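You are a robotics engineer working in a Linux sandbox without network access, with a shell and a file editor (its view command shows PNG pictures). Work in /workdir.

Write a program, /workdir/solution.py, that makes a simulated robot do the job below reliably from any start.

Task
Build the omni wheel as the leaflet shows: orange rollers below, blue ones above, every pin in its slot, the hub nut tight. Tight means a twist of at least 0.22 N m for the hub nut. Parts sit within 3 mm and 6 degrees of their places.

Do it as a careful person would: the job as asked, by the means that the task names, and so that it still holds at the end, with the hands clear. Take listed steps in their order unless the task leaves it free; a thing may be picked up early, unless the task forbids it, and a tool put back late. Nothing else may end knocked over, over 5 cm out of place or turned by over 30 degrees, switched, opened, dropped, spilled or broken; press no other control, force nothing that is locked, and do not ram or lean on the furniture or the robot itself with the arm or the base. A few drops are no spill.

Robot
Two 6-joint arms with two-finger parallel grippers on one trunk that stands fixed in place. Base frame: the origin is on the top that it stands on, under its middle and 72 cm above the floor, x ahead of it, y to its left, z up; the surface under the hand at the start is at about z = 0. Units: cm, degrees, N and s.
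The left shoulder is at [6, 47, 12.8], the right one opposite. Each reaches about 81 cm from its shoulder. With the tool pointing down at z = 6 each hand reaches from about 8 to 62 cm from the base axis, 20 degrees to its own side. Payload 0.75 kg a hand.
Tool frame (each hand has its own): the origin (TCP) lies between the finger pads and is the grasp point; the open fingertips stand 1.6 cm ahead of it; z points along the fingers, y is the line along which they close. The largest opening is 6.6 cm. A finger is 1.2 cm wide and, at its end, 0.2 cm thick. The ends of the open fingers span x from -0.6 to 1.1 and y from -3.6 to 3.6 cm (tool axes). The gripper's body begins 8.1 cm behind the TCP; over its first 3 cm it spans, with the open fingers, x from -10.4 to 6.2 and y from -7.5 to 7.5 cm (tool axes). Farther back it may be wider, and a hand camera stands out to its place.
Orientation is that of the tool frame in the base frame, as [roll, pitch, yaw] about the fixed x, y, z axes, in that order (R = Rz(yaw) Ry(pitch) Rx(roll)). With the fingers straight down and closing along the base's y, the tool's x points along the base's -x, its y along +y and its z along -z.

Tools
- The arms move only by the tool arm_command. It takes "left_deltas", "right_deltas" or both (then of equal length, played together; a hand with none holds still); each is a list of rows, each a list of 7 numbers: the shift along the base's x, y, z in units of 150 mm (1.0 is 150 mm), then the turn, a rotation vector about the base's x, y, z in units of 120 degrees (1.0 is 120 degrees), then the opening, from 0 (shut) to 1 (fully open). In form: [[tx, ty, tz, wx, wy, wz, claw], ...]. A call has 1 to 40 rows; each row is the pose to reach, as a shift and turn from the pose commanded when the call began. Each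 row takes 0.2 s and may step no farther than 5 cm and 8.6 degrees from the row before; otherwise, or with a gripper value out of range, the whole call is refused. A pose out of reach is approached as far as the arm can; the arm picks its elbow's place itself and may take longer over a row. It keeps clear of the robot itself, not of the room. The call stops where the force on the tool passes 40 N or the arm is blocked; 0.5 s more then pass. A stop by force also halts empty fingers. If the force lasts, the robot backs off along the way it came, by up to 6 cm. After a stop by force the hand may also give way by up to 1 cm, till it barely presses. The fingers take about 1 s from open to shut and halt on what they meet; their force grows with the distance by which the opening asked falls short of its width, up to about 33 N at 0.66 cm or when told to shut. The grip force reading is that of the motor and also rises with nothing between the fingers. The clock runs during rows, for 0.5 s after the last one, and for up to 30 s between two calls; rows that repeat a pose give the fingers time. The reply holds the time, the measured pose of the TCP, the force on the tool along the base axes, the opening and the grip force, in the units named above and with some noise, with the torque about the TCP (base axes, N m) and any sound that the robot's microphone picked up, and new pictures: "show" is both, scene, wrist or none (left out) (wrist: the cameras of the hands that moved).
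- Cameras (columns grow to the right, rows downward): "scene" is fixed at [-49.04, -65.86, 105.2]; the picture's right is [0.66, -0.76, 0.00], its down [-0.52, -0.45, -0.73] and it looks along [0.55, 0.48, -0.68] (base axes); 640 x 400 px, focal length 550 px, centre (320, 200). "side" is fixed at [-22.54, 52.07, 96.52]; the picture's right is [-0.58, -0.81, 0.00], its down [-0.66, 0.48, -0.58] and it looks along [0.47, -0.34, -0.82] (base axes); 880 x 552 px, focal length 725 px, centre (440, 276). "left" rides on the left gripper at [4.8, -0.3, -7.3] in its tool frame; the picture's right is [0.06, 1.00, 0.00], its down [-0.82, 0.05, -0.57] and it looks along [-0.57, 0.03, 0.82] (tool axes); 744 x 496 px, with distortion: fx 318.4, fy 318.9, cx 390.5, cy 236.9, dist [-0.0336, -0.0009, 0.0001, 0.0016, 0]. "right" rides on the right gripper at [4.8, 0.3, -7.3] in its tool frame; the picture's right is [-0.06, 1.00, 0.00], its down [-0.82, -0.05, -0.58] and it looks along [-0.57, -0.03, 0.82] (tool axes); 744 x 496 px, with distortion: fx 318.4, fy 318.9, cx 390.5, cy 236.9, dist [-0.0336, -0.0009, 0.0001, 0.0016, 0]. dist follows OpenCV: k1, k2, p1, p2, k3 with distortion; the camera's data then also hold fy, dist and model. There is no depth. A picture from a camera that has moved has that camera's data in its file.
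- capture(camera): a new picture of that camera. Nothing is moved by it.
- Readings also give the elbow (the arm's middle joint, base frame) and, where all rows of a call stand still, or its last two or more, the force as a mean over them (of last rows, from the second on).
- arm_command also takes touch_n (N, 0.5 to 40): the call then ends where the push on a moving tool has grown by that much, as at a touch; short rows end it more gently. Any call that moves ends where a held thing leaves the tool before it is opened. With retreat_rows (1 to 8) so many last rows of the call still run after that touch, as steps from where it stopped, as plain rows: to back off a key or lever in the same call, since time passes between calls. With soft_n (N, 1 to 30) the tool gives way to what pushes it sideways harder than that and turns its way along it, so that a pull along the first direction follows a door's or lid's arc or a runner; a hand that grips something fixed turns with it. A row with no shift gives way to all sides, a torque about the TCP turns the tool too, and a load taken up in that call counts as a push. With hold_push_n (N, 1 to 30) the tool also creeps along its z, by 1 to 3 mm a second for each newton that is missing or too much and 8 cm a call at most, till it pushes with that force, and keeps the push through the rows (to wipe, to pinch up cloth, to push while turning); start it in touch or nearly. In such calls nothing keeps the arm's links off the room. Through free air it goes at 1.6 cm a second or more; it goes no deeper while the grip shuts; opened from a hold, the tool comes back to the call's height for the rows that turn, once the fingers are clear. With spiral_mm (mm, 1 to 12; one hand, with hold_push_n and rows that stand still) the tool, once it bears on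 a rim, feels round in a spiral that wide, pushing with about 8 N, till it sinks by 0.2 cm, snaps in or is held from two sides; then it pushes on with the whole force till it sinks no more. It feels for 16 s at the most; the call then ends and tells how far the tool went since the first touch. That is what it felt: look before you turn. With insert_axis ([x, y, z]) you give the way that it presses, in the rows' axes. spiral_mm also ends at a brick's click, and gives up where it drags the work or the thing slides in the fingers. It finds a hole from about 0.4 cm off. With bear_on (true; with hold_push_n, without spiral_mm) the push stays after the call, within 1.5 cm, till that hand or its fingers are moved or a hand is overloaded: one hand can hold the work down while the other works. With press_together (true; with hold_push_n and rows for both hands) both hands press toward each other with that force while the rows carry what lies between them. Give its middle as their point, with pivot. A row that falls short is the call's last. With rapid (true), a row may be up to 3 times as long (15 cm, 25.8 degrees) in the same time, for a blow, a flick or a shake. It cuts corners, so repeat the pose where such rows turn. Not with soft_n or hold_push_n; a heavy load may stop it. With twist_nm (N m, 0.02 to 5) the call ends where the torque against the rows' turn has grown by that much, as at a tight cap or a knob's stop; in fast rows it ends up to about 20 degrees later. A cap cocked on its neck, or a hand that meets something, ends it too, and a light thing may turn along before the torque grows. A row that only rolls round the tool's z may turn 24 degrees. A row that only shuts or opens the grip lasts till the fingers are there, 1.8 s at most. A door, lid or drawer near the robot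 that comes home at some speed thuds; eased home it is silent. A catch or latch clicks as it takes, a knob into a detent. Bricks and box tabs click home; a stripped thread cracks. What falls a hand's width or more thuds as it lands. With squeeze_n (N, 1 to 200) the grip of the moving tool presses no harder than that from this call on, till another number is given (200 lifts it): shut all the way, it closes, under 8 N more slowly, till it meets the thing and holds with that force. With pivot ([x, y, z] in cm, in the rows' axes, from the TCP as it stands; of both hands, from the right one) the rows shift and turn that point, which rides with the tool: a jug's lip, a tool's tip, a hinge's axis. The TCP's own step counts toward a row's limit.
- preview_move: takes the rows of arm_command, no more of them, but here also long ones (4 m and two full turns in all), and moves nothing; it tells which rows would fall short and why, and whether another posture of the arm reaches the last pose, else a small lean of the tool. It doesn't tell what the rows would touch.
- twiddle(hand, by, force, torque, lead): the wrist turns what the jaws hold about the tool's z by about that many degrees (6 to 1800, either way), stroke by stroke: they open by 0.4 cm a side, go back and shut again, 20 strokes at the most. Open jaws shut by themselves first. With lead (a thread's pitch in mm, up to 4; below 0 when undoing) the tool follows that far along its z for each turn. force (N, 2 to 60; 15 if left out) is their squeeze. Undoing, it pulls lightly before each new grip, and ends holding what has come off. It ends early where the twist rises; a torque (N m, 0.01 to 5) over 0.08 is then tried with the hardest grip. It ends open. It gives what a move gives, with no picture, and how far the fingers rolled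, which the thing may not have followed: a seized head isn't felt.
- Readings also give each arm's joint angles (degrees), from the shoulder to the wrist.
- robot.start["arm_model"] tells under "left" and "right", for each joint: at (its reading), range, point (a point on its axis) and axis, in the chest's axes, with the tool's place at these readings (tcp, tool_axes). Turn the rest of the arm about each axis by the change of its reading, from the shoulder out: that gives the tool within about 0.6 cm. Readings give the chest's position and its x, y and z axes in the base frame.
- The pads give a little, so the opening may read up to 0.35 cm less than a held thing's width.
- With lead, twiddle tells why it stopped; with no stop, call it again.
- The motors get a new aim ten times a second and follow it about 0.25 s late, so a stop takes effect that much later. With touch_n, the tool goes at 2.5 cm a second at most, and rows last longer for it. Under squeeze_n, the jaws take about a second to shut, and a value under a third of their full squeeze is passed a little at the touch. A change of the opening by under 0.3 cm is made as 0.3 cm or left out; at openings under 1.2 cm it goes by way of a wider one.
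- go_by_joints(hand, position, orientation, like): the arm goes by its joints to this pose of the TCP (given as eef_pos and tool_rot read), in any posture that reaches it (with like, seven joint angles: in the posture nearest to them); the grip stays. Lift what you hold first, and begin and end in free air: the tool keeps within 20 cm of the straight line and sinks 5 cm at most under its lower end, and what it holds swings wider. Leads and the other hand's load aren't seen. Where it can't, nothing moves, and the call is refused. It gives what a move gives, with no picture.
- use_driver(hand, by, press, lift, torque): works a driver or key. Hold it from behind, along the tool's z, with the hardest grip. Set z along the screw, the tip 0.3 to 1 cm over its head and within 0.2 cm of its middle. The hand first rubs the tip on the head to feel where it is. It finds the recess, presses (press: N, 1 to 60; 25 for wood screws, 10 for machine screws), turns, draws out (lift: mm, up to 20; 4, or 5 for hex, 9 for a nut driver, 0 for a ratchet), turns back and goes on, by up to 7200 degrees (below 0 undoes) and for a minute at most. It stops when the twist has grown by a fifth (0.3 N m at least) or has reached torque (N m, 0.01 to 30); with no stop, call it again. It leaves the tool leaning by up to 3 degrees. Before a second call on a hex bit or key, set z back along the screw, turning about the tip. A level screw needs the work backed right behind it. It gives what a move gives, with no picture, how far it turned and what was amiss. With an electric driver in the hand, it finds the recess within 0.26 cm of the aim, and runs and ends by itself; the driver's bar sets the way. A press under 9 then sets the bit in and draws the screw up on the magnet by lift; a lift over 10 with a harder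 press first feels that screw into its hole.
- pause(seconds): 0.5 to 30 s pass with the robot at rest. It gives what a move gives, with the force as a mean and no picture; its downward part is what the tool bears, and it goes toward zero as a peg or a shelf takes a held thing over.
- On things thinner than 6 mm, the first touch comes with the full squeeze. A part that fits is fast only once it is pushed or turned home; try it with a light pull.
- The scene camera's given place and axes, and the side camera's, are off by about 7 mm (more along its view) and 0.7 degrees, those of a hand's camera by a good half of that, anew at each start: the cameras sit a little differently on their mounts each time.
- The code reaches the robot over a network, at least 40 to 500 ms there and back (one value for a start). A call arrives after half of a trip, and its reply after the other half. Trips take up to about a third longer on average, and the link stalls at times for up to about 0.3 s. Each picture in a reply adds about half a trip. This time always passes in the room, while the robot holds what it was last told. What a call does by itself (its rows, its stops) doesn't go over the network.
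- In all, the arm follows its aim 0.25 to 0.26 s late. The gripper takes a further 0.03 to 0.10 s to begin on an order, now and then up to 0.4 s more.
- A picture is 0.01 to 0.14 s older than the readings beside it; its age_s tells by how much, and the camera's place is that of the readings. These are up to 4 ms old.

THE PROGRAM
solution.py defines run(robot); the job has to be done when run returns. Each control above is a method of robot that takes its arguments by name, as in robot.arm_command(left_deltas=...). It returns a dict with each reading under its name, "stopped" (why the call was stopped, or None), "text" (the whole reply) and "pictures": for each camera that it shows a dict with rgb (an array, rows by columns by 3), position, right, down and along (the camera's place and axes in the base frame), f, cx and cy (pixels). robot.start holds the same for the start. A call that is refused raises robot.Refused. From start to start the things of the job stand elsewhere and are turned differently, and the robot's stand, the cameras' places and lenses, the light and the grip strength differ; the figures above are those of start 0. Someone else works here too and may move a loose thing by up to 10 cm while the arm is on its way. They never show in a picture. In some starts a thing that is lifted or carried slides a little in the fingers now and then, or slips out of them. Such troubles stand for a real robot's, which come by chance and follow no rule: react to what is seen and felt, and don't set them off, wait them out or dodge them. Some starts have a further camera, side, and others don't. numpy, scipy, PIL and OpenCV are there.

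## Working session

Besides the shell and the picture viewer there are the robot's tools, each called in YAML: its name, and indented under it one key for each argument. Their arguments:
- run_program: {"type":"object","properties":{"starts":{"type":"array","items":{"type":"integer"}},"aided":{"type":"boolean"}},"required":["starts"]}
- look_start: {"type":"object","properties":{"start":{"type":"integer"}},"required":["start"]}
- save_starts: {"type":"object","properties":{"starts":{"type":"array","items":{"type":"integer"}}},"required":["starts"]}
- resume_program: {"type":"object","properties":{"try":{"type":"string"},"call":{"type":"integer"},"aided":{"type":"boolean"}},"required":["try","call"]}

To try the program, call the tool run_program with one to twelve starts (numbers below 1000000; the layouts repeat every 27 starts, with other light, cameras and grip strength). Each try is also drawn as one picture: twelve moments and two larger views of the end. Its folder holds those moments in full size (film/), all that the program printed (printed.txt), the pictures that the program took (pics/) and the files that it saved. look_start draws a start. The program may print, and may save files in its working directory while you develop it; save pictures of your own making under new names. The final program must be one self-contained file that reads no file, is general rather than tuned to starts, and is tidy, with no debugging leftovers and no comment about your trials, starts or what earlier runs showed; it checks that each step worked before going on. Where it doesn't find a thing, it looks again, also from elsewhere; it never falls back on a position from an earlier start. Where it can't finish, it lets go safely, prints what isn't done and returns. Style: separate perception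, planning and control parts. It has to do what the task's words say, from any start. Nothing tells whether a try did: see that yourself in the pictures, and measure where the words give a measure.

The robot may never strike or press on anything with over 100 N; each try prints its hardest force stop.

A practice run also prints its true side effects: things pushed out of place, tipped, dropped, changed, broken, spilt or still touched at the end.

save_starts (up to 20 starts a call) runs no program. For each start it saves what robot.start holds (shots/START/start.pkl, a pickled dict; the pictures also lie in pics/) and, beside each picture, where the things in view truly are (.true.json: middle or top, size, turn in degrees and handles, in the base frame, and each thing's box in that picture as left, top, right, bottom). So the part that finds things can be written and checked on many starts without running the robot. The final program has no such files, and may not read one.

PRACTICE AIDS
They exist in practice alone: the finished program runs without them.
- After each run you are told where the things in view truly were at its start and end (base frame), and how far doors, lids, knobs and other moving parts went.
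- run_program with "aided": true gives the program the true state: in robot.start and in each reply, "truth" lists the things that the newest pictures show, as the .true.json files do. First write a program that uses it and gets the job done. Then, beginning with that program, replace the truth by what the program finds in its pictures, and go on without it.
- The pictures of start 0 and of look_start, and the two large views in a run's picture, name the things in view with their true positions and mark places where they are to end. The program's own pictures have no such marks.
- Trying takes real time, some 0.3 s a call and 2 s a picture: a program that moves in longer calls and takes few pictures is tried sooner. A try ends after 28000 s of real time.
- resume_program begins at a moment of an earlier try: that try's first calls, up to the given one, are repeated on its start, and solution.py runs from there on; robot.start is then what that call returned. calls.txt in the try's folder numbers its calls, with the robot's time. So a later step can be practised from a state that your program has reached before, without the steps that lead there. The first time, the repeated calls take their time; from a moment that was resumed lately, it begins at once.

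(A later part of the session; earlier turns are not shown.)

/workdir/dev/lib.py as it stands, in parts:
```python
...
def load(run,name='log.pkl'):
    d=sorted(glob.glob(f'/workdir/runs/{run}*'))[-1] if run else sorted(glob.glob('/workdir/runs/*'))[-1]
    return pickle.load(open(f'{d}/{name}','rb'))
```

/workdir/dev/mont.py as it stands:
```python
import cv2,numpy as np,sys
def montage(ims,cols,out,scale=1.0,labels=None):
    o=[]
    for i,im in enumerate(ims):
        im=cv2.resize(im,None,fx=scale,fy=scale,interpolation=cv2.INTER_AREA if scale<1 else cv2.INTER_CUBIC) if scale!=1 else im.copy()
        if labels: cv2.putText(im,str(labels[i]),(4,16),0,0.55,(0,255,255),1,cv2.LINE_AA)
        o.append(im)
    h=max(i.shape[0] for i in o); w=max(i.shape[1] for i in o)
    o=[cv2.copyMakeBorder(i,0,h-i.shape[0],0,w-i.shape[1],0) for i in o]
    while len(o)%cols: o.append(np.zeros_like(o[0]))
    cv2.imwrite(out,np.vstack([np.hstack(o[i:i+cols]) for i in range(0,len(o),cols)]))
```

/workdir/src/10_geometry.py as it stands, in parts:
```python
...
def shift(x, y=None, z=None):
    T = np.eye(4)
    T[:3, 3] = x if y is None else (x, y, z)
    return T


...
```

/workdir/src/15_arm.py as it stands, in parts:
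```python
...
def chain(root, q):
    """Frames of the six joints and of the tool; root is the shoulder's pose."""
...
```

run_program:
  starts: [1,4,9,11,12,13,17,24]
  aided: true

```text
start 1: the program ran to its end; ended at 135 s after 63 calls; force stops 0; side effects: none; picture: runs/008_start1/film.png
truly, at the start (base frame, cm): wheel hub middle [19.2, -1.3, 3.9], turned -13.0 degrees; middle plate middle [33.3, 43.3, 2.2], turned -171.0 degrees; cover plate middle [21.7, -41.4, 1.1], turned -91.0 degrees; roller middle [41.6, 12.8, 1.1], turned 108.0 degrees; roller middle [14.8, 11.8, 1.1], turned 43.0 degrees; roller middle [53.0, 14.6, 1.1], turned -138.0 degrees; roller middle [52.7, 29.6, 1.1], turned -11.0 degrees; roller middle [45.5, 4.1, 1.1], turned 7.0 degrees; roller middle [16.0, 19.5, 1.1], turned 35.0 degrees; roller middle [45.5, -13.5, 1.1], turned 149.0 degrees; roller middle [44.9, -6.2, 1.1], turned 164.0 degrees; roller middle [17.6, -22.1, 1.1], turned -149.0 degrees; roller middle [33.6, 8.2, 1.3], turned -24.0 degrees; roller middle [32.6, -3.0, 1.3], turned -92.0 degrees; roller middle [32.6, -36.2, 1.1], turned 116.0 degrees; hub nut middle [55.0, -40.1, 0.8], turned 4.0 degrees
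truly, at the end (base frame, cm): wheel hub middle [19.2, -1.3, 3.9], turned -13.0 degrees; middle plate middle [33.3, 43.3, 2.2], turned -171.0 degrees; cover plate middle [21.7, -41.4, 1.1], turned -91.0 degrees; roller middle [41.6, 12.8, 1.1], turned 108.0 degrees; roller middle [14.8, 11.8, 1.1], turned 43.0 degrees; roller middle [53.0, 14.6, 1.1], turned -138.0 degrees; roller middle [52.7, 29.6, 1.1], turned -11.0 degrees; roller middle [45.5, 4.1, 1.1], turned 7.0 degrees; roller middle [16.0, 19.5, 1.1], turned 35.0 degrees; roller middle [45.5, -13.5, 1.1], turned 149.0 degrees; roller middle [44.9, -6.2, 1.1], turned 164.0 degrees; roller middle [17.6, -22.1, 1.1], turned -149.0 degrees; roller middle [33.6, 8.2, 1.3], turned -24.0 degrees; roller middle [32.6, -3.0, 1.3], turned -92.0 degrees; roller middle [32.6, -36.2, 1.1], turned 116.0 degrees; hub nut middle [55.0, -40.1, 0.8], turned 4.0 degrees
[-47.01 -11.5   85.71 -15.12 117.73 -52.68]
[-49.45  -4.95  73.16   4.92 100.31 -48.63]
left 92 [1.08 0.46 0.12] [0.22 0.03 0.05] [0.   0.11 0.01] down [ 0.14 -0.08 -0.2 ] up [ 0.1   0.11 -0.05] trim [-1.12 -0.39  0.14 -1.11 -0.37  4.35]
left 103 [0.01 0.03 0.06] [ 0.02  0.02 -0.12] [-0.01 -0.11  0.08] down [ 0.07 -0.03 -0.15] up [ 0.04  0.19 -0.1 ] trim [-1.13 -0.34  0.12 -1.53 -0.49  5.22]
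left 59 [-0.13  0.23 -0.33] [ 0.12 -0.14  0.21] [ 0.06  0.05 -0.13] down [0.11 0.04 0.13] up [0.06 0.08 0.04] trim [-1.18 -0.45  0.32 -1.44 -0.67  5.37]
[ 47.01 -11.5   85.71  15.12 117.73  52.68]
[ 49.45  -4.95  73.16  -4.92 100.31  48.63]
right 91 [ 1.03 -0.46  0.16] [ 0.23 -0.03  0.09] [ 0.02 -0.04 -0.02] down [-0.04  0.02  0.  ] up [ 0.06 -0.03 -0.04] trim [-1.23  0.38  0.1   1.23 -0.68 -5.08]
right 79 [-0.05 -0.03 -0.22] [ 0.05 -0.01  0.14] [ 0.02  0.04 -0.04] down [-0.01  0.05  0.06] up [-0.09 -0.   -0.12] trim [-1.24  0.39  0.19  1.66 -0.73 -6.11]
right 99 [-0.1   0.14  0.03] [0.02 0.05 0.08] [ 0.06 -0.07 -0.02] down [ 0.03 -0.01  0.03] up [ 0.01 -0.02 -0.04] trim [-1.22  0.29  0.12  1.68 -0.67 -6.33]

start 4: the program ran to its end; ended at 140 s after 63 calls; force stops 0; side effects: none; picture: runs/008_start4/film.png
truly, at the start (base frame, cm): wheel hub middle [19.2, -1.7, 3.9], turned -103.0 degrees; middle plate middle [34.6, 46.7, 2.2], turned 20.0 degrees; cover plate middle [30.3, -47.0, 1.1], turned 8.0 degrees; roller middle [46.5, 4.2, 1.1], turned -164.0 degrees; roller middle [32.6, 1.7, 1.3], turned 130.0 degrees; roller middle [43.9, 23.4, 1.1], turned 108.0 degrees; roller middle [15.5, 16.6, 1.1], turned -68.0 degrees; roller middle [35.4, -6.3, 1.3], turned 63.0 degrees; roller middle [7.0, 13.7, 1.1], turned 126.0 degrees; roller middle [29.8, -34.1, 1.1], turned 24.0 degrees; roller middle [53.9, -29.6, 1.1], turned -106.0 degrees; roller middle [41.3, -4.2, 1.3], turned -3.0 degrees; roller middle [38.6, -25.1, 1.5], turned -173.0 degrees; roller middle [44.3, -17.6, 1.1], turned -124.0 degrees; roller middle [18.4, -27.8, 1.1], turned -40.0 degrees; hub nut middle [41.7, -36.2, 0.8], turned -1.0 degrees
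truly, at the end (base frame, cm): wheel hub middle [19.2, -1.7, 3.9], turned -103.0 degrees; middle plate middle [34.6, 46.7, 2.2], turned 20.0 degrees; cover plate middle [30.3, -47.0, 1.1], turned 8.0 degrees; roller middle [46.5, 4.2, 1.1], turned -164.0 degrees; roller middle [32.6, 1.7, 1.3], turned 130.0 degrees; roller middle [43.9, 23.4, 1.1], turned 108.0 degrees; roller middle [15.5, 16.6, 1.1], turned -68.0 degrees; roller middle [35.4, -6.3, 1.3], turned 63.0 degrees; roller middle [7.0, 13.7, 1.1], turned 126.0 degrees; roller middle [29.8, -34.1, 1.1], turned 24.0 degrees; roller middle [53.9, -29.6, 1.1], turned -106.0 degrees; roller middle [41.3, -4.2, 1.3], turned -3.0 degrees; roller middle [38.6, -25.1, 1.5], turned -173.0 degrees; roller middle [44.3, -17.6, 1.1], turned -124.0 degrees; roller middle [18.4, -27.8, 1.1], turned -40.0 degrees; hub nut middle [41.7, -36.2, 0.8], turned -1.0 degrees
[-47.06 -11.52  85.77 -15.12 117.68 -52.71]
[-49.49  -4.97  73.23   4.93 100.27 -48.67]
left 92 [0.86 0.24 0.09] [0.1 0.1 0.2] [0.07 0.1  0.01] down [ 0.01 -0.04 -0.16] up [ 0.01 -0.03 -0.22] trim [-0.96 -0.42  0.12 -1.14 -0.52  3.59]
left 103 [-0.13 -0.04  0.1 ] [ 0.13 -0.04 -0.07] [ 0.1  -0.02 -0.04] down [-0.    0.04 -0.01] up [-0.07  0.11 -0.21] trim [-1.04 -0.34  0.13 -1.46 -0.46  4.32]
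left 59 [-0.08  0.23 -0.22] [ 0.02 -0.13  0.09] [-0.05 -0.09  0.08] down [0.07 0.01 0.11] up [ 0.11  0.08 -0.2 ] trim [-0.95 -0.35  0.17 -1.49 -0.67  4.38]
[ 47.03 -11.55  85.8   15.12 117.69  52.68]
[ 49.47  -5.    73.27  -4.92 100.26  48.65]
right 91 [ 1.04 -0.48  0.  ] [ 0.33 -0.15 -0.09] [-0.    0.08 -0.14] down [-0.09 -0.01  0.1 ] up [-0.11  0.03  0.15] trim [-1.14  0.35  0.35  1.4  -0.63 -3.95]
right 79 [-0.13 -0.12 -0.11] [-0.    0.09  0.27] [ 0.09 -0.03  0.05] down [-0.05 -0.04 -0.14] up [-0.04  0.17 -0.07] trim [-1.1   0.39  0.18  1.7  -0.65 -4.87]
right 99 [-0.05  0.14 -0.06] [-0.01 -0.08 -0.11] [ 0.08 -0.03  0.14] down [-0.04 -0.06 -0.02] up [-0.08 -0.01  0.04] trim [-1.13  0.37  0.21  1.71 -0.65 -5.08]

start 9: the program ran to its end; ended at 152 s after 63 calls; force stops 0; side effects: none; picture: runs/008_start9/film.png
truly, at the start (base frame, cm): wheel hub middle [18.7, 8.6, 3.9], turned -33.0 degrees; middle plate middle [27.9, 50.3, 2.2], turned -139.0 degrees; cover plate middle [15.2, -27.5, 1.1], turned -93.0 degrees; roller middle [46.9, 27.5, 1.1], turned -158.0 degrees; roller middle [30.8, 21.4, 1.4], turned 113.0 degrees; roller middle [39.5, 26.7, 1.6], turned 180.0 degrees; roller middle [43.7, 44.8, 1.1], turned 164.0 degrees; roller middle [8.6, 33.3, 1.1], turned -122.0 degrees; roller middle [34.0, 38.5, 1.1], turned 0.0 degrees; roller middle [46.2, 0.5, 1.1], turned -129.0 degrees; roller middle [27.5, -31.4, 1.1], turned -162.0 degrees; roller middle [27.9, -25.5, 1.1], turned -2.0 degrees; roller middle [13.1, -6.8, 1.1], turned 62.0 degrees; roller middle [15.8, -16.0, 1.1], turned -179.0 degrees; roller middle [36.7, -22.3, 1.1], turned 87.0 degrees; hub nut middle [37.2, 3.1, 1.0], turned -140.0 degrees
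truly, at the end (base frame, cm): wheel hub middle [18.7, 8.6, 3.9], turned -33.0 degrees; middle plate middle [27.9, 50.3, 2.2], turned -139.0 degrees; cover plate middle [15.2, -27.5, 1.1], turned -93.0 degrees; roller middle [46.9, 27.5, 1.1], turned -158.0 degrees; roller middle [30.8, 21.4, 1.4], turned 113.0 degrees; roller middle [39.5, 26.7, 1.6], turned 180.0 degrees; roller middle [43.7, 44.8, 1.1], turned 164.0 degrees; roller middle [8.6, 33.3, 1.1], turned -122.0 degrees; roller middle [34.0, 38.5, 1.1], turned 0.0 degrees; roller middle [46.2, 0.5, 1.1], turned -129.0 degrees; roller middle [27.5, -31.4, 1.1], turned -162.0 degrees; roller middle [27.9, -25.5, 1.1], turned -2.0 degrees; roller middle [13.1, -6.8, 1.1], turned 62.0 degrees; roller middle [15.8, -16.0, 1.1], turned -179.0 degrees; roller middle [36.7, -22.3, 1.1], turned 87.0 degrees; hub nut middle [37.2, 3.1, 1.0], turned -140.0 degrees
[-47.   -11.51  85.72 -15.12 117.73 -52.66]
[-49.44  -4.96  73.18   4.92 100.31 -48.62]
left 92 [-0.05  0.08  0.05] [ 0.    0.04 -0.02] [ 0.02 -0.06  0.02] down [ 0.03  0.03 -0.01] up [-0.03  0.08 -0.17] trim [-0.09  0.04  0.09  0.09 -0.22 -0.05]
left 103 [-0.05 -0.03  0.04] [-0.02  0.04  0.04] [0.09 0.05 0.  ] down [ 0.07 -0.04 -0.01] up [-0.05  0.02 -0.28] trim [-0.11 -0.01  0.02  0.09 -0.2   0.01]
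left 59 [-0.11  0.11 -0.27] [ 0.04 -0.06  0.13] [-0.09  0.02  0.04] down [ 0.12 -0.1   0.04] up [ 0.    0.04 -0.08] trim [ 0.02 -0.07  0.1   0.16 -0.31 -0.1 ]
[ 47.03 -11.49  85.7   15.12 117.73  52.69]
[ 49.47  -4.93  73.15  -4.92 100.31  48.64]
right 91 [-0.09 -0.11  0.04] [-0.16  0.05  0.  ] [ 0.14 -0.   -0.03] down [-0.09  0.03  0.03] up [-0.14  0.11 -0.06] trim [-0.14  0.07  0.13 -0.03 -0.34 -0.04]
right 79 [-0.25 -0.1  -0.12] [0.17 0.08 0.05] [-0.07 -0.02  0.09] down [-0.06  0.04 -0.04] up [-0.09  0.12 -0.15] trim [-0.03  0.09  0.12  0.06 -0.32 -0.08]
right 99 [-0.08  0.08 -0.26] [0.12 0.03 0.14] [-0.04 -0.05  0.13] down [-0.09  0.06  0.03] up [-0.07  0.16 -0.18] trim [-0.03  0.04  0.1  -0.06 -0.35 -0.  ]

start 11: the program ran to its end; ended at 139 s after 63 calls; force stops 0; side effects: none; picture: runs/008_start11/film.png
truly, at the start (base frame, cm): wheel hub middle [31.2, 0.2, 4.0], turned 91.0 degrees; middle plate middle [34.2, 36.6, 2.2], turned -75.0 degrees; cover plate middle [33.3, -50.9, 1.1], turned 35.0 degrees; roller middle [44.8, -1.6, 1.1], turned -40.0 degrees; roller middle [10.1, 6.2, 1.1], turned 160.0 degrees; roller middle [46.0, 11.3, 1.1], turned -164.0 degrees; roller middle [30.3, 23.9, 1.5], turned 10.0 degrees; roller middle [41.0, 22.4, 1.1], turned 86.0 degrees; roller middle [16.3, -3.6, 1.1], turned -74.0 degrees; roller middle [11.8, -14.8, 1.1], turned 5.0 degrees; roller middle [18.1, 8.5, 1.1], turned -158.0 degrees; roller middle [45.9, -23.0, 1.1], turned 45.0 degrees; roller middle [27.1, -10.0, 1.3], turned -131.0 degrees; roller middle [46.5, -15.9, 1.2], turned 46.0 degrees; roller middle [54.0, -44.7, 1.1], turned 96.0 degrees; hub nut middle [61.7, -33.6, 0.8], turned 128.0 degrees
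truly, at the end (base frame, cm): wheel hub middle [31.2, 0.2, 4.0], turned 91.0 degrees; middle plate middle [34.2, 36.6, 2.2], turned -75.0 degrees; cover plate middle [33.3, -50.9, 1.1], turned 35.0 degrees; roller middle [44.8, -1.6, 1.1], turned -40.0 degrees; roller middle [10.1, 6.2, 1.1], turned 160.0 degrees; roller middle [46.0, 11.3, 1.1], turned -164.0 degrees; roller middle [30.3, 23.9, 1.5], turned 10.0 degrees; roller middle [41.0, 22.4, 1.1], turned 86.0 degrees; roller middle [16.3, -3.6, 1.1], turned -74.0 degrees; roller middle [11.8, -14.8, 1.1], turned 5.0 degrees; roller middle [18.1, 8.5, 1.1], turned -158.0 degrees; roller middle [45.9, -23.0, 1.1], turned 45.0 degrees; roller middle [27.1, -10.0, 1.3], turned -131.0 degrees; roller middle [46.5, -15.9, 1.2], turned 46.0 degrees; roller middle [54.0, -44.7, 1.1], turned 96.0 degrees; hub nut middle [61.7, -33.6, 0.8], turned 128.0 degrees
[-47.04 -11.53  85.76 -15.12 117.7  -52.7 ]
[-49.48  -4.98  73.22   4.93 100.29 -48.66]
left 92 [-0.06  0.07  0.18] [ 0.06  0.13 -0.2 ] [-0.   -0.12  0.02] down [0.08 0.05 0.13] up [0.12 0.03 0.1 ] trim [-0.01  0.05  0.29  0.17 -0.02  0.14]
left 103 [-0.07  0.06 -0.03] [-0.02  0.02  0.02] [0.06 0.04 0.  ] down [ 0.11 -0.03  0.06] up [ 0.09 -0.   -0.14] trim [ 0.01 -0.05  0.29  0.16 -0.14 -0.01]
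left 59 [ 0.04  0.14 -0.26] [-0.01 -0.19 -0.06] [ 0.02 -0.05  0.48] down [-0.03  0.07 -0.3 ] up [ 0.08  0.01 -0.06] trim [-0.03  0.03  0.17  0.33 -0.3  -0.  ]
[ 47.04 -11.53  85.76  15.12 117.7   52.7 ]
[ 49.48  -4.98  73.22  -4.93 100.29  48.66]
right 91 [ 0.13 -0.17  0.06] [ 0.02 -0.11  0.01] [0.01 0.   0.09] down [-0.07  0.1   0.03] up [-0.06  0.04 -0.1 ] trim [-0.12  0.05  0.14 -0.08 -0.25 -0.02]
right 79 [-0.16 -0.07 -0.03] [ 0.07  0.15 -0.01] [ 0.09 -0.03  0.03] down [-0.02 -0.05 -0.1 ] up [-0.12 -0.02 -0.23] trim [-0.11  0.01  0.15 -0.13 -0.26 -0.04]
right 99 [ 0.06  0.11 -0.04] [-0.03  0.03 -0.1 ] [-0.04 -0.15  0.11] down [-0.08  0.11 -0.04] up [-0.09  0.05  0.03] trim [-0.1   0.01  0.18 -0.17 -0.17  0.05]

start 12: the program ran to its end; ended at 139 s after 63 calls; force stops 0; side effects: none; picture: runs/008_start12/film.png
truly, at the start (base frame, cm): wheel hub middle [40.6, -4.1, 4.0], turned -5.0 degrees; middle plate middle [37.3, 44.4, 2.2], turned 97.0 degrees; cover plate middle [27.5, -44.3, 1.1], turned 4.0 degrees; roller middle [25.5, 7.9, 1.3], turned -113.0 degrees; roller middle [12.9, 21.1, 1.1], turned 53.0 degrees; roller middle [46.3, 9.6, 1.1], turned -110.0 degrees; roller middle [46.8, 32.4, 1.1], turned -59.0 degrees; roller middle [31.3, 7.4, 1.3], turned 112.0 degrees; roller middle [17.5, 13.3, 1.1], turned 162.0 degrees; roller middle [16.2, -3.5, 1.1], turned 113.0 degrees; roller middle [48.6, -31.2, 1.1], turned 50.0 degrees; roller middle [39.9, -40.6, 1.1], turned 39.0 degrees; roller middle [16.5, 6.8, 1.1], turned -125.0 degrees; roller middle [26.6, 0.4, 1.3], turned -106.0 degrees; roller middle [45.7, -23.3, 1.1], turned -74.0 degrees; hub nut middle [53.1, -24.0, 0.8], turned -39.0 degrees
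truly, at the end (base frame, cm): wheel hub middle [40.6, -4.1, 4.0], turned -5.0 degrees; middle plate middle [37.3, 44.4, 2.2], turned 97.0 degrees; cover plate middle [27.5, -44.3, 1.1], turned 4.0 degrees; roller middle [25.5, 7.9, 1.3], turned -113.0 degrees; roller middle [12.9, 21.1, 1.1], turned 53.0 degrees; roller middle [46.3, 9.6, 1.1], turned -110.0 degrees; roller middle [46.8, 32.4, 1.1], turned -59.0 degrees; roller middle [31.3, 7.4, 1.3], turned 112.0 degrees; roller middle [17.5, 13.3, 1.1], turned 162.0 degrees; roller middle [16.2, -3.5, 1.1], turned 113.0 degrees; roller middle [48.6, -31.2, 1.1], turned 50.0 degrees; roller middle [39.9, -40.6, 1.1], turned 39.0 degrees; roller middle [16.5, 6.8, 1.1], turned -125.0 degrees; roller middle [26.6, 0.4, 1.3], turned -106.0 degrees; roller middle [45.7, -23.3, 1.1], turned -74.0 degrees; hub nut middle [53.1, -24.0, 0.8], turned -39.0 degrees
[-47.06 -11.53  85.72 -15.13 117.74 -52.73]
[-49.5   -4.98  73.18   4.93 100.33 -48.67]
left 92 [0.04 0.07 0.11] [-0.26 -0.01 -0.06] [ 0.15 -0.02  0.02] down [-0.05 -0.   -0.02] up [-0.15 -0.05 -0.12] trim [-0.13  0.03  0.22  0.32 -0.14  0.04]
left 103 [0.03 0.05 0.12] [-0.07 -0.04 -0.23] [-0.09 -0.06  0.19] down [-0.07 -0.03 -0.07] up [ 0.05  0.04 -0.19] trim [-0.03  0.07  0.16  0.3  -0.18  0.01]
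left 59 [-0.11  0.12 -0.39] [-0.04 -0.28  0.3 ] [ 0.02  0.15 -0.  ] down [ 0.06  0.13 -0.19] up [ 0.13  0.06 -0.15] trim [ 0.08  0.08  0.22  0.32 -0.29  0.01]
[ 47.06 -11.53  85.72  15.13 117.74  52.73]
[ 49.5   -4.98  73.18  -4.93 100.33  48.67]
right 91 [-0.01 -0.16 -0.02] [-0.03  0.03 -0.08] [0.04 0.08 0.  ] down [-0.1   0.02  0.01] up [-0.24  0.02  0.04] trim [-0.1   0.01  0.25 -0.2  -0.32 -0.03]
right 79 [-0.28 -0.16 -0.17] [0.19 0.12 0.07] [ 0.1   0.13 -0.04] down [-0.17  0.02  0.12] up [-0.23  0.09  0.08] trim [-0.11 -0.06  0.36 -0.06 -0.32 -0.06]
right 99 [-0.05  0.13  0.17] [-0.03 -0.   -0.02] [-0.17 -0.16 -0.09] down [0.05 0.14 0.16] up [ 0.04  0.13 -0.02] trim [ 0.09 -0.04  0.32 -0.12 -0.22 -0.  ]

start 13: the program ran to its end; ended at 132 s after 63 calls; force stops 0; side effects: none; picture: runs/008_start13/film.png
truly, at the start (base frame, cm): wheel hub middle [31.1, -12.1, 4.0], turned -87.0 degrees; middle plate middle [15.5, 24.4, 2.2], turned -87.0 degrees; cover plate middle [25.1, -52.4, 1.1], turned 58.0 degrees; roller middle [46.7, 2.7, 1.1], turned -25.0 degrees; roller middle [12.4, -17.2, 1.1], turned -153.0 degrees; roller middle [49.7, 15.9, 1.1], turned -79.0 degrees; roller middle [15.7, -8.6, 1.1], turned -45.0 degrees; roller middle [11.0, 1.9, 1.1], turned 118.0 degrees; roller middle [42.7, -6.1, 1.2], turned -168.0 degrees; roller middle [37.9, -26.3, 1.5], turned 3.0 degrees; roller middle [19.6, -24.7, 1.1], turned 169.0 degrees; roller middle [8.6, -24.4, 1.1], turned -112.0 degrees; roller middle [46.3, -36.4, 1.1], turned -64.0 degrees; roller middle [39.5, -55.4, 1.1], turned 102.0 degrees; roller middle [26.2, -34.1, 1.8], turned 116.0 degrees; hub nut middle [46.4, -15.7, 0.8], turned -40.0 degrees
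truly, at the end (base frame, cm): wheel hub middle [31.1, -12.1, 4.0], turned -87.0 degrees; middle plate middle [15.5, 24.4, 2.2], turned -87.0 degrees; cover plate middle [25.1, -52.4, 1.1], turned 58.0 degrees; roller middle [46.7, 2.7, 1.1], turned -25.0 degrees; roller middle [12.4, -17.2, 1.1], turned -153.0 degrees; roller middle [49.7, 15.9, 1.1], turned -79.0 degrees; roller middle [15.7, -8.6, 1.1], turned -45.0 degrees; roller middle [11.0, 1.9, 1.1], turned 118.0 degrees; roller middle [42.7, -6.1, 1.2], turned -168.0 degrees; roller middle [37.9, -26.3, 1.5], turned 3.0 degrees; roller middle [19.6, -24.7, 1.1], turned 169.0 degrees; roller middle [8.6, -24.4, 1.1], turned -112.0 degrees; roller middle [46.3, -36.4, 1.1], turned -64.0 degrees; roller middle [39.5, -55.4, 1.1], turned 102.0 degrees; roller middle [26.2, -34.1, 1.8], turned 116.0 degrees; hub nut middle [46.4, -15.7, 0.8], turned -40.0 degrees
[-47.07 -11.51  85.76 -15.13 117.68 -52.73]
[-49.51  -4.96  73.22   4.93 100.27 -48.68]
left 92 [-0.17 -0.06  0.18] [-0.06 -0.17  0.16] [ 0.07  0.04 -0.03] down [ 0.14 -0.08  0.02] up [ 0.04  0.02 -0.13] trim [-0.05  0.01  0.11  0.14 -0.13  0.13]
left 103 [-0.05  0.07 -0.08] [ 0.04  0.01 -0.01] [0.03 0.04 0.14] down [ 0.01 -0.01 -0.12] up [ 0.04  0.05 -0.14] trim [-0.06 -0.08  0.07 -0.05 -0.33  0.1 ]
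left 59 [ 0.01  0.06 -0.25] [-0.07 -0.16  0.04] [-0.03  0.11 -0.07] down [ 0.14 -0.02 -0.03] up [ 0.18 -0.05  0.05] trim [ 0.01 -0.09  0.3   0.01 -0.49  0.06]
[ 47.02 -11.56  85.81  15.11 117.69  52.67]
[ 49.46  -5.02  73.28  -4.92 100.26  48.64]
right 91 [ 0.01  0.   -0.23] [ 0.01  0.03 -0.  ] [ 0.01  0.05 -0.04] down [-0.09  0.07  0.03] up [-0.19 -0.05  0.03] trim [-0.15 -0.01  0.16 -0.13 -0.15  0.01]
right 79 [-0.18 -0.17 -0.16] [0.1  0.18 0.2 ] [0.03 0.02 0.02] down [-0.04  0.09  0.03] up [-0.2   0.03 -0.04] trim [-0.11 -0.03  0.11 -0.04 -0.25 -0.13]
right 99 [-0.09  0.21 -0.12] [ 0.11 -0.18  0.07] [-0.09  0.01 -0.06] down [-0.01  0.13  0.04] up [-0.11 -0.02  0.02] trim [-0.06 -0.06  0.2  -0.14 -0.12  0.01]

start 17: the program ran to its end; ended at 151 s after 63 calls; force stops 0; side effects: none; picture: runs/008_start17/film.png
truly, at the start (base frame, cm): wheel hub middle [31.9, -10.0, 4.0], turned -99.0 degrees; middle plate middle [24.0, 29.2, 2.2], turned -66.0 degrees; cover plate middle [36.5, -51.4, 1.1], turned 35.0 degrees; roller middle [44.8, 30.3, 1.1], turned 40.0 degrees; roller middle [9.6, 8.3, 1.1], turned 15.0 degrees; roller middle [46.7, -9.5, 1.1], turned 131.0 degrees; roller middle [47.8, -2.8, 1.1], turned 102.0 degrees; roller middle [14.4, -14.2, 1.1], turned 90.0 degrees; roller middle [43.0, 15.9, 1.5], turned 170.0 degrees; roller middle [37.9, -21.3, 1.1], turned 172.0 degrees; roller middle [10.9, -22.0, 1.1], turned 26.0 degrees; roller middle [11.5, -29.2, 1.1], turned -17.0 degrees; roller middle [18.1, -3.8, 1.1], turned 58.0 degrees; roller middle [46.0, -21.5, 1.1], turned 131.0 degrees; roller middle [18.0, -21.6, 1.1], turned 0.0 degrees; hub nut middle [46.8, -34.2, 0.8], turned -62.0 degrees
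truly, at the end (base frame, cm): wheel hub middle [31.9, -10.0, 4.0], turned -99.0 degrees; middle plate middle [24.0, 29.2, 2.2], turned -66.0 degrees; cover plate middle [36.5, -51.4, 1.1], turned 35.0 degrees; roller middle [44.8, 30.3, 1.1], turned 40.0 degrees; roller middle [9.6, 8.3, 1.1], turned 15.0 degrees; roller middle [46.7, -9.5, 1.1], turned 131.0 degrees; roller middle [47.8, -2.8, 1.1], turned 102.0 degrees; roller middle [14.4, -14.2, 1.1], turned 90.0 degrees; roller middle [43.0, 15.9, 1.5], turned 170.0 degrees; roller middle [37.9, -21.3, 1.1], turned 172.0 degrees; roller middle [10.9, -22.0, 1.1], turned 26.0 degrees; roller middle [11.5, -29.2, 1.1], turned -17.0 degrees; roller middle [18.1, -3.8, 1.1], turned 58.0 degrees; roller middle [46.0, -21.5, 1.1], turned 131.0 degrees; roller middle [18.0, -21.6, 1.1], turned 0.0 degrees; hub nut middle [46.8, -34.2, 0.8], turned -62.0 degrees
[-47.04 -11.5   85.71 -15.13 117.72 -52.71]
[-49.48  -4.94  73.16   4.93 100.31 -48.65]
left 92 [ 0.13 -0.08 -0.09] [ 0.    0.06 -0.03] [-0.04  0.03  0.05] down [ 0.05 -0.05 -0.02] up [ 0.06  0.05 -0.06] trim [-0.05  0.02  0.27  0.43 -0.18  0.01]
left 103 [-0.02 -0.03  0.01] [ 0.01 -0.06 -0.  ] [-0.07  0.07  0.01] down [ 0.09 -0.07  0.08] up [ 0.08  0.07 -0.17] trim [ 0.02  0.04  0.25  0.35 -0.13 -0.06]
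left 58 [-0.05  0.13 -0.06] [ 0.03 -0.05  0.06] [-0.06  0.04 -0.28] down [ 0.06 -0.04  0.23] up [ 0.13 -0.15  0.35] trim [ 0.08 -0.05  0.48  0.53 -0.3   0.01]
[ 47.02 -11.53  85.74  15.12 117.73  52.68]
[ 49.46  -4.97  73.19  -4.92 100.3   48.63]
right 91 [-0.22 -0.15  0.05] [ 0.03 -0.09 -0.04] [-0.05  0.05  0.14] down [ 0.03  0.06 -0.03] up [-0.05 -0.02 -0.17] trim [-0.02  0.01  0.16 -0.07 -0.29 -0.08]
right 79 [-0.01 -0.15 -0.31] [0.02 0.07 0.08] [0.01 0.03 0.14] down [-0.06  0.13 -0.01] up [-0.14  0.03 -0.22] trim [-0.03  0.05  0.23  0.03 -0.21 -0.21]
right 99 [-0.05  0.06 -0.15] [ 0.01 -0.05  0.22] [0.02 0.1  0.04] down [-0.02  0.06  0.06] up [-0.05  0.02 -0.25] trim [-0.01 -0.04  0.14 -0.09 -0.28 -0.21]

start 24: the program ran to its end; ended at 136 s after 63 calls; force stops 0; side effects: none; picture: runs/008_start24/film.png
truly, at the start (base frame, cm): wheel hub middle [40.2, 14.4, 4.0], turned -89.0 degrees; middle plate middle [23.9, 53.2, 2.2], turned 135.0 degrees; cover plate middle [23.7, -37.3, 1.1], turned -133.0 degrees; roller middle [23.4, 4.3, 1.3], turned 94.0 degrees; roller middle [27.1, 12.2, 1.3], turned 156.0 degrees; roller middle [15.7, 26.7, 1.1], turned 126.0 degrees; roller middle [17.5, 17.4, 1.1], turned -175.0 degrees; roller middle [48.3, 33.5, 1.1], turned 178.0 degrees; roller middle [20.0, 38.0, 1.1], turned 157.0 degrees; roller middle [36.9, 4.1, 1.3], turned -118.0 degrees; roller middle [24.4, 18.3, 1.3], turned 93.0 degrees; roller middle [17.0, 11.6, 1.1], turned -46.0 degrees; roller middle [52.3, -21.8, 1.1], turned 81.0 degrees; roller middle [15.8, -3.8, 1.1], turned 148.0 degrees; roller middle [46.7, 2.0, 1.1], turned -47.0 degrees; hub nut middle [43.8, -24.0, 0.8], turned -107.0 degrees
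truly, at the end (base frame, cm): wheel hub middle [40.2, 14.4, 4.0], turned -89.0 degrees; middle plate middle [23.9, 53.2, 2.2], turned 135.0 degrees; cover plate middle [23.7, -37.3, 1.1], turned -133.0 degrees; roller middle [23.4, 4.3, 1.3], turned 94.0 degrees; roller middle [27.1, 12.2, 1.3], turned 156.0 degrees; roller middle [15.7, 26.7, 1.1], turned 126.0 degrees; roller middle [17.5, 17.4, 1.1], turned -175.0 degrees; roller middle [48.3, 33.5, 1.1], turned 178.0 degrees; roller middle [20.0, 38.0, 1.1], turned 157.0 degrees; roller middle [36.9, 4.1, 1.3], turned -118.0 degrees; roller middle [24.4, 18.3, 1.3], turned 93.0 degrees; roller middle [17.0, 11.6, 1.1], turned -46.0 degrees; roller middle [52.3, -21.8, 1.1], turned 81.0 degrees; roller middle [15.8, -3.8, 1.1], turned 148.0 degrees; roller middle [46.7, 2.0, 1.1], turned -47.0 degrees; hub nut middle [43.8, -24.0, 0.8], turned -107.0 degrees
[-47.02 -11.53  85.76 -15.12 117.71 -52.67]
[-49.46  -4.98  73.22   4.92 100.28 -48.63]
left 92 [-0.12  0.1   0.  ] [-0.01 -0.03  0.11] [0.08 0.01 0.  ] down [-0.01  0.12  0.01] up [-0.07  0.03 -0.11] trim [-0.09  0.09  0.17  0.26 -0.2  -0.03]
left 103 [-0.1  -0.02  0.01] [-0.06  0.05  0.07] [ 0.08 -0.05 -0.12] down [ 0.    0.06 -0.03] up [ 0.03  0.17 -0.03] trim [-0.02  0.1   0.2   0.27 -0.25 -0.05]
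left 59 [-0.12  0.16 -0.2 ] [-0.02 -0.06 -0.09] [0.03 0.   0.1 ] down [0.12 0.   0.13] up [ 0.13 -0.03  0.16] trim [ 0.07  0.01  0.35  0.5  -0.4  -0.09]
[ 47.04 -11.51  85.73  15.12 117.7   52.7 ]
[ 49.48  -4.95  73.19  -4.93 100.29  48.66]
right 91 [-0.05 -0.24 -0.  ] [ 0.03 -0.01 -0.08] [-0.02  0.11  0.06] down [-0.06 -0.04 -0.02] up [-0.05 -0.03 -0.13] trim [-0.06 -0.04  0.18 -0.3  -0.31  0.06]
right 79 [-0.05 -0.15 -0.16] [ 0.09  0.04 -0.03] [-0.1  -0.04  0.07] down [0.04 0.11 0.01] up [-0.    0.05 -0.05] trim [-0.01  0.08  0.27 -0.09 -0.33  0.06]
right 99 [0.05 0.11 0.03] [-0.05  0.04  0.15] [-0.04 -0.01 -0.02] down [-0.03  0.01 -0.06] up [ 0.04  0.05 -0.19] trim [ 0.02 -0.03  0.15 -0.23 -0.19  0.01]
```

```bash
cd /workdir && cat > dev/t11.py <<'EOF'
from lib import *
ims=[]
for r in ('008_start1','008_start13'):
    L=pickle.load(open(f'/workdir/runs/{r}/log.pkl','rb'))['log']
    ims+=[l['pic']['rgb'][::-1,::-1,::-1].copy() for l in L if l['name']=='survey']
    for l in L:
        if l['name']=='hub': print(l['side'],l['q'].round(0),chain(shift(l['shoulder']),l['q'])[6][:3,3])
montage(ims,2,'/workdir/tmp/a.jpg',0.9)
EOF
python3 dev/t11.py
```

```text
left [-95.  14.  87.  33.  78.  41.] [12.49  2.95 17.66]
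left [-53.   8.  94. -31.  72. -33.] [23.15  7.49 17.83]
left [-87.  39.  43.  17. 109. -15.] [14.02 -1.74 17.76]
left [ -71.   -3.  111.   -9.   41. -144.] [18.52  5.65 16.4 ]
right [ 96.  10.  93. -33.  78. -38.] [12.48 -5.37 17.72]
right [ 51.   4. 100.  31.  72.  32.] [ 23.1  -10.03  17.79]
right [ 86.  38.  46. -16. 111.  17.] [14.29  0.35 17.6 ]
right [ 70.  -7. 116.   8.  40. 145.] [18.29 -8.17 16.55]
left [-84.  50.  28.  33.  95.  63.] [22.75 -9.48 17.24]
left [-53.  38.  47. -27.  85. -43.] [32.69 -3.54 17.81]
left [-82.  40.  38.  22.  94. -10.] [21.2  -7.03 19.54]
left [ -65.   25.   73.   -7.   53. -142.] [28.22 -6.04 16.46]
right [ 81.   3. 104. -35.  76. -38.] [ 22.44 -12.91  16.68]
right [ 31.  -4. 109.  30.  71.  25.] [ 30.9  -20.76  17.51]
right [ 70.  27.  66. -16. 103.  16.] [26.13 -8.15 17.15]
right [ 51. -15. 124.  10.  41. 138.] [ 27.18 -17.37  16.29]
```

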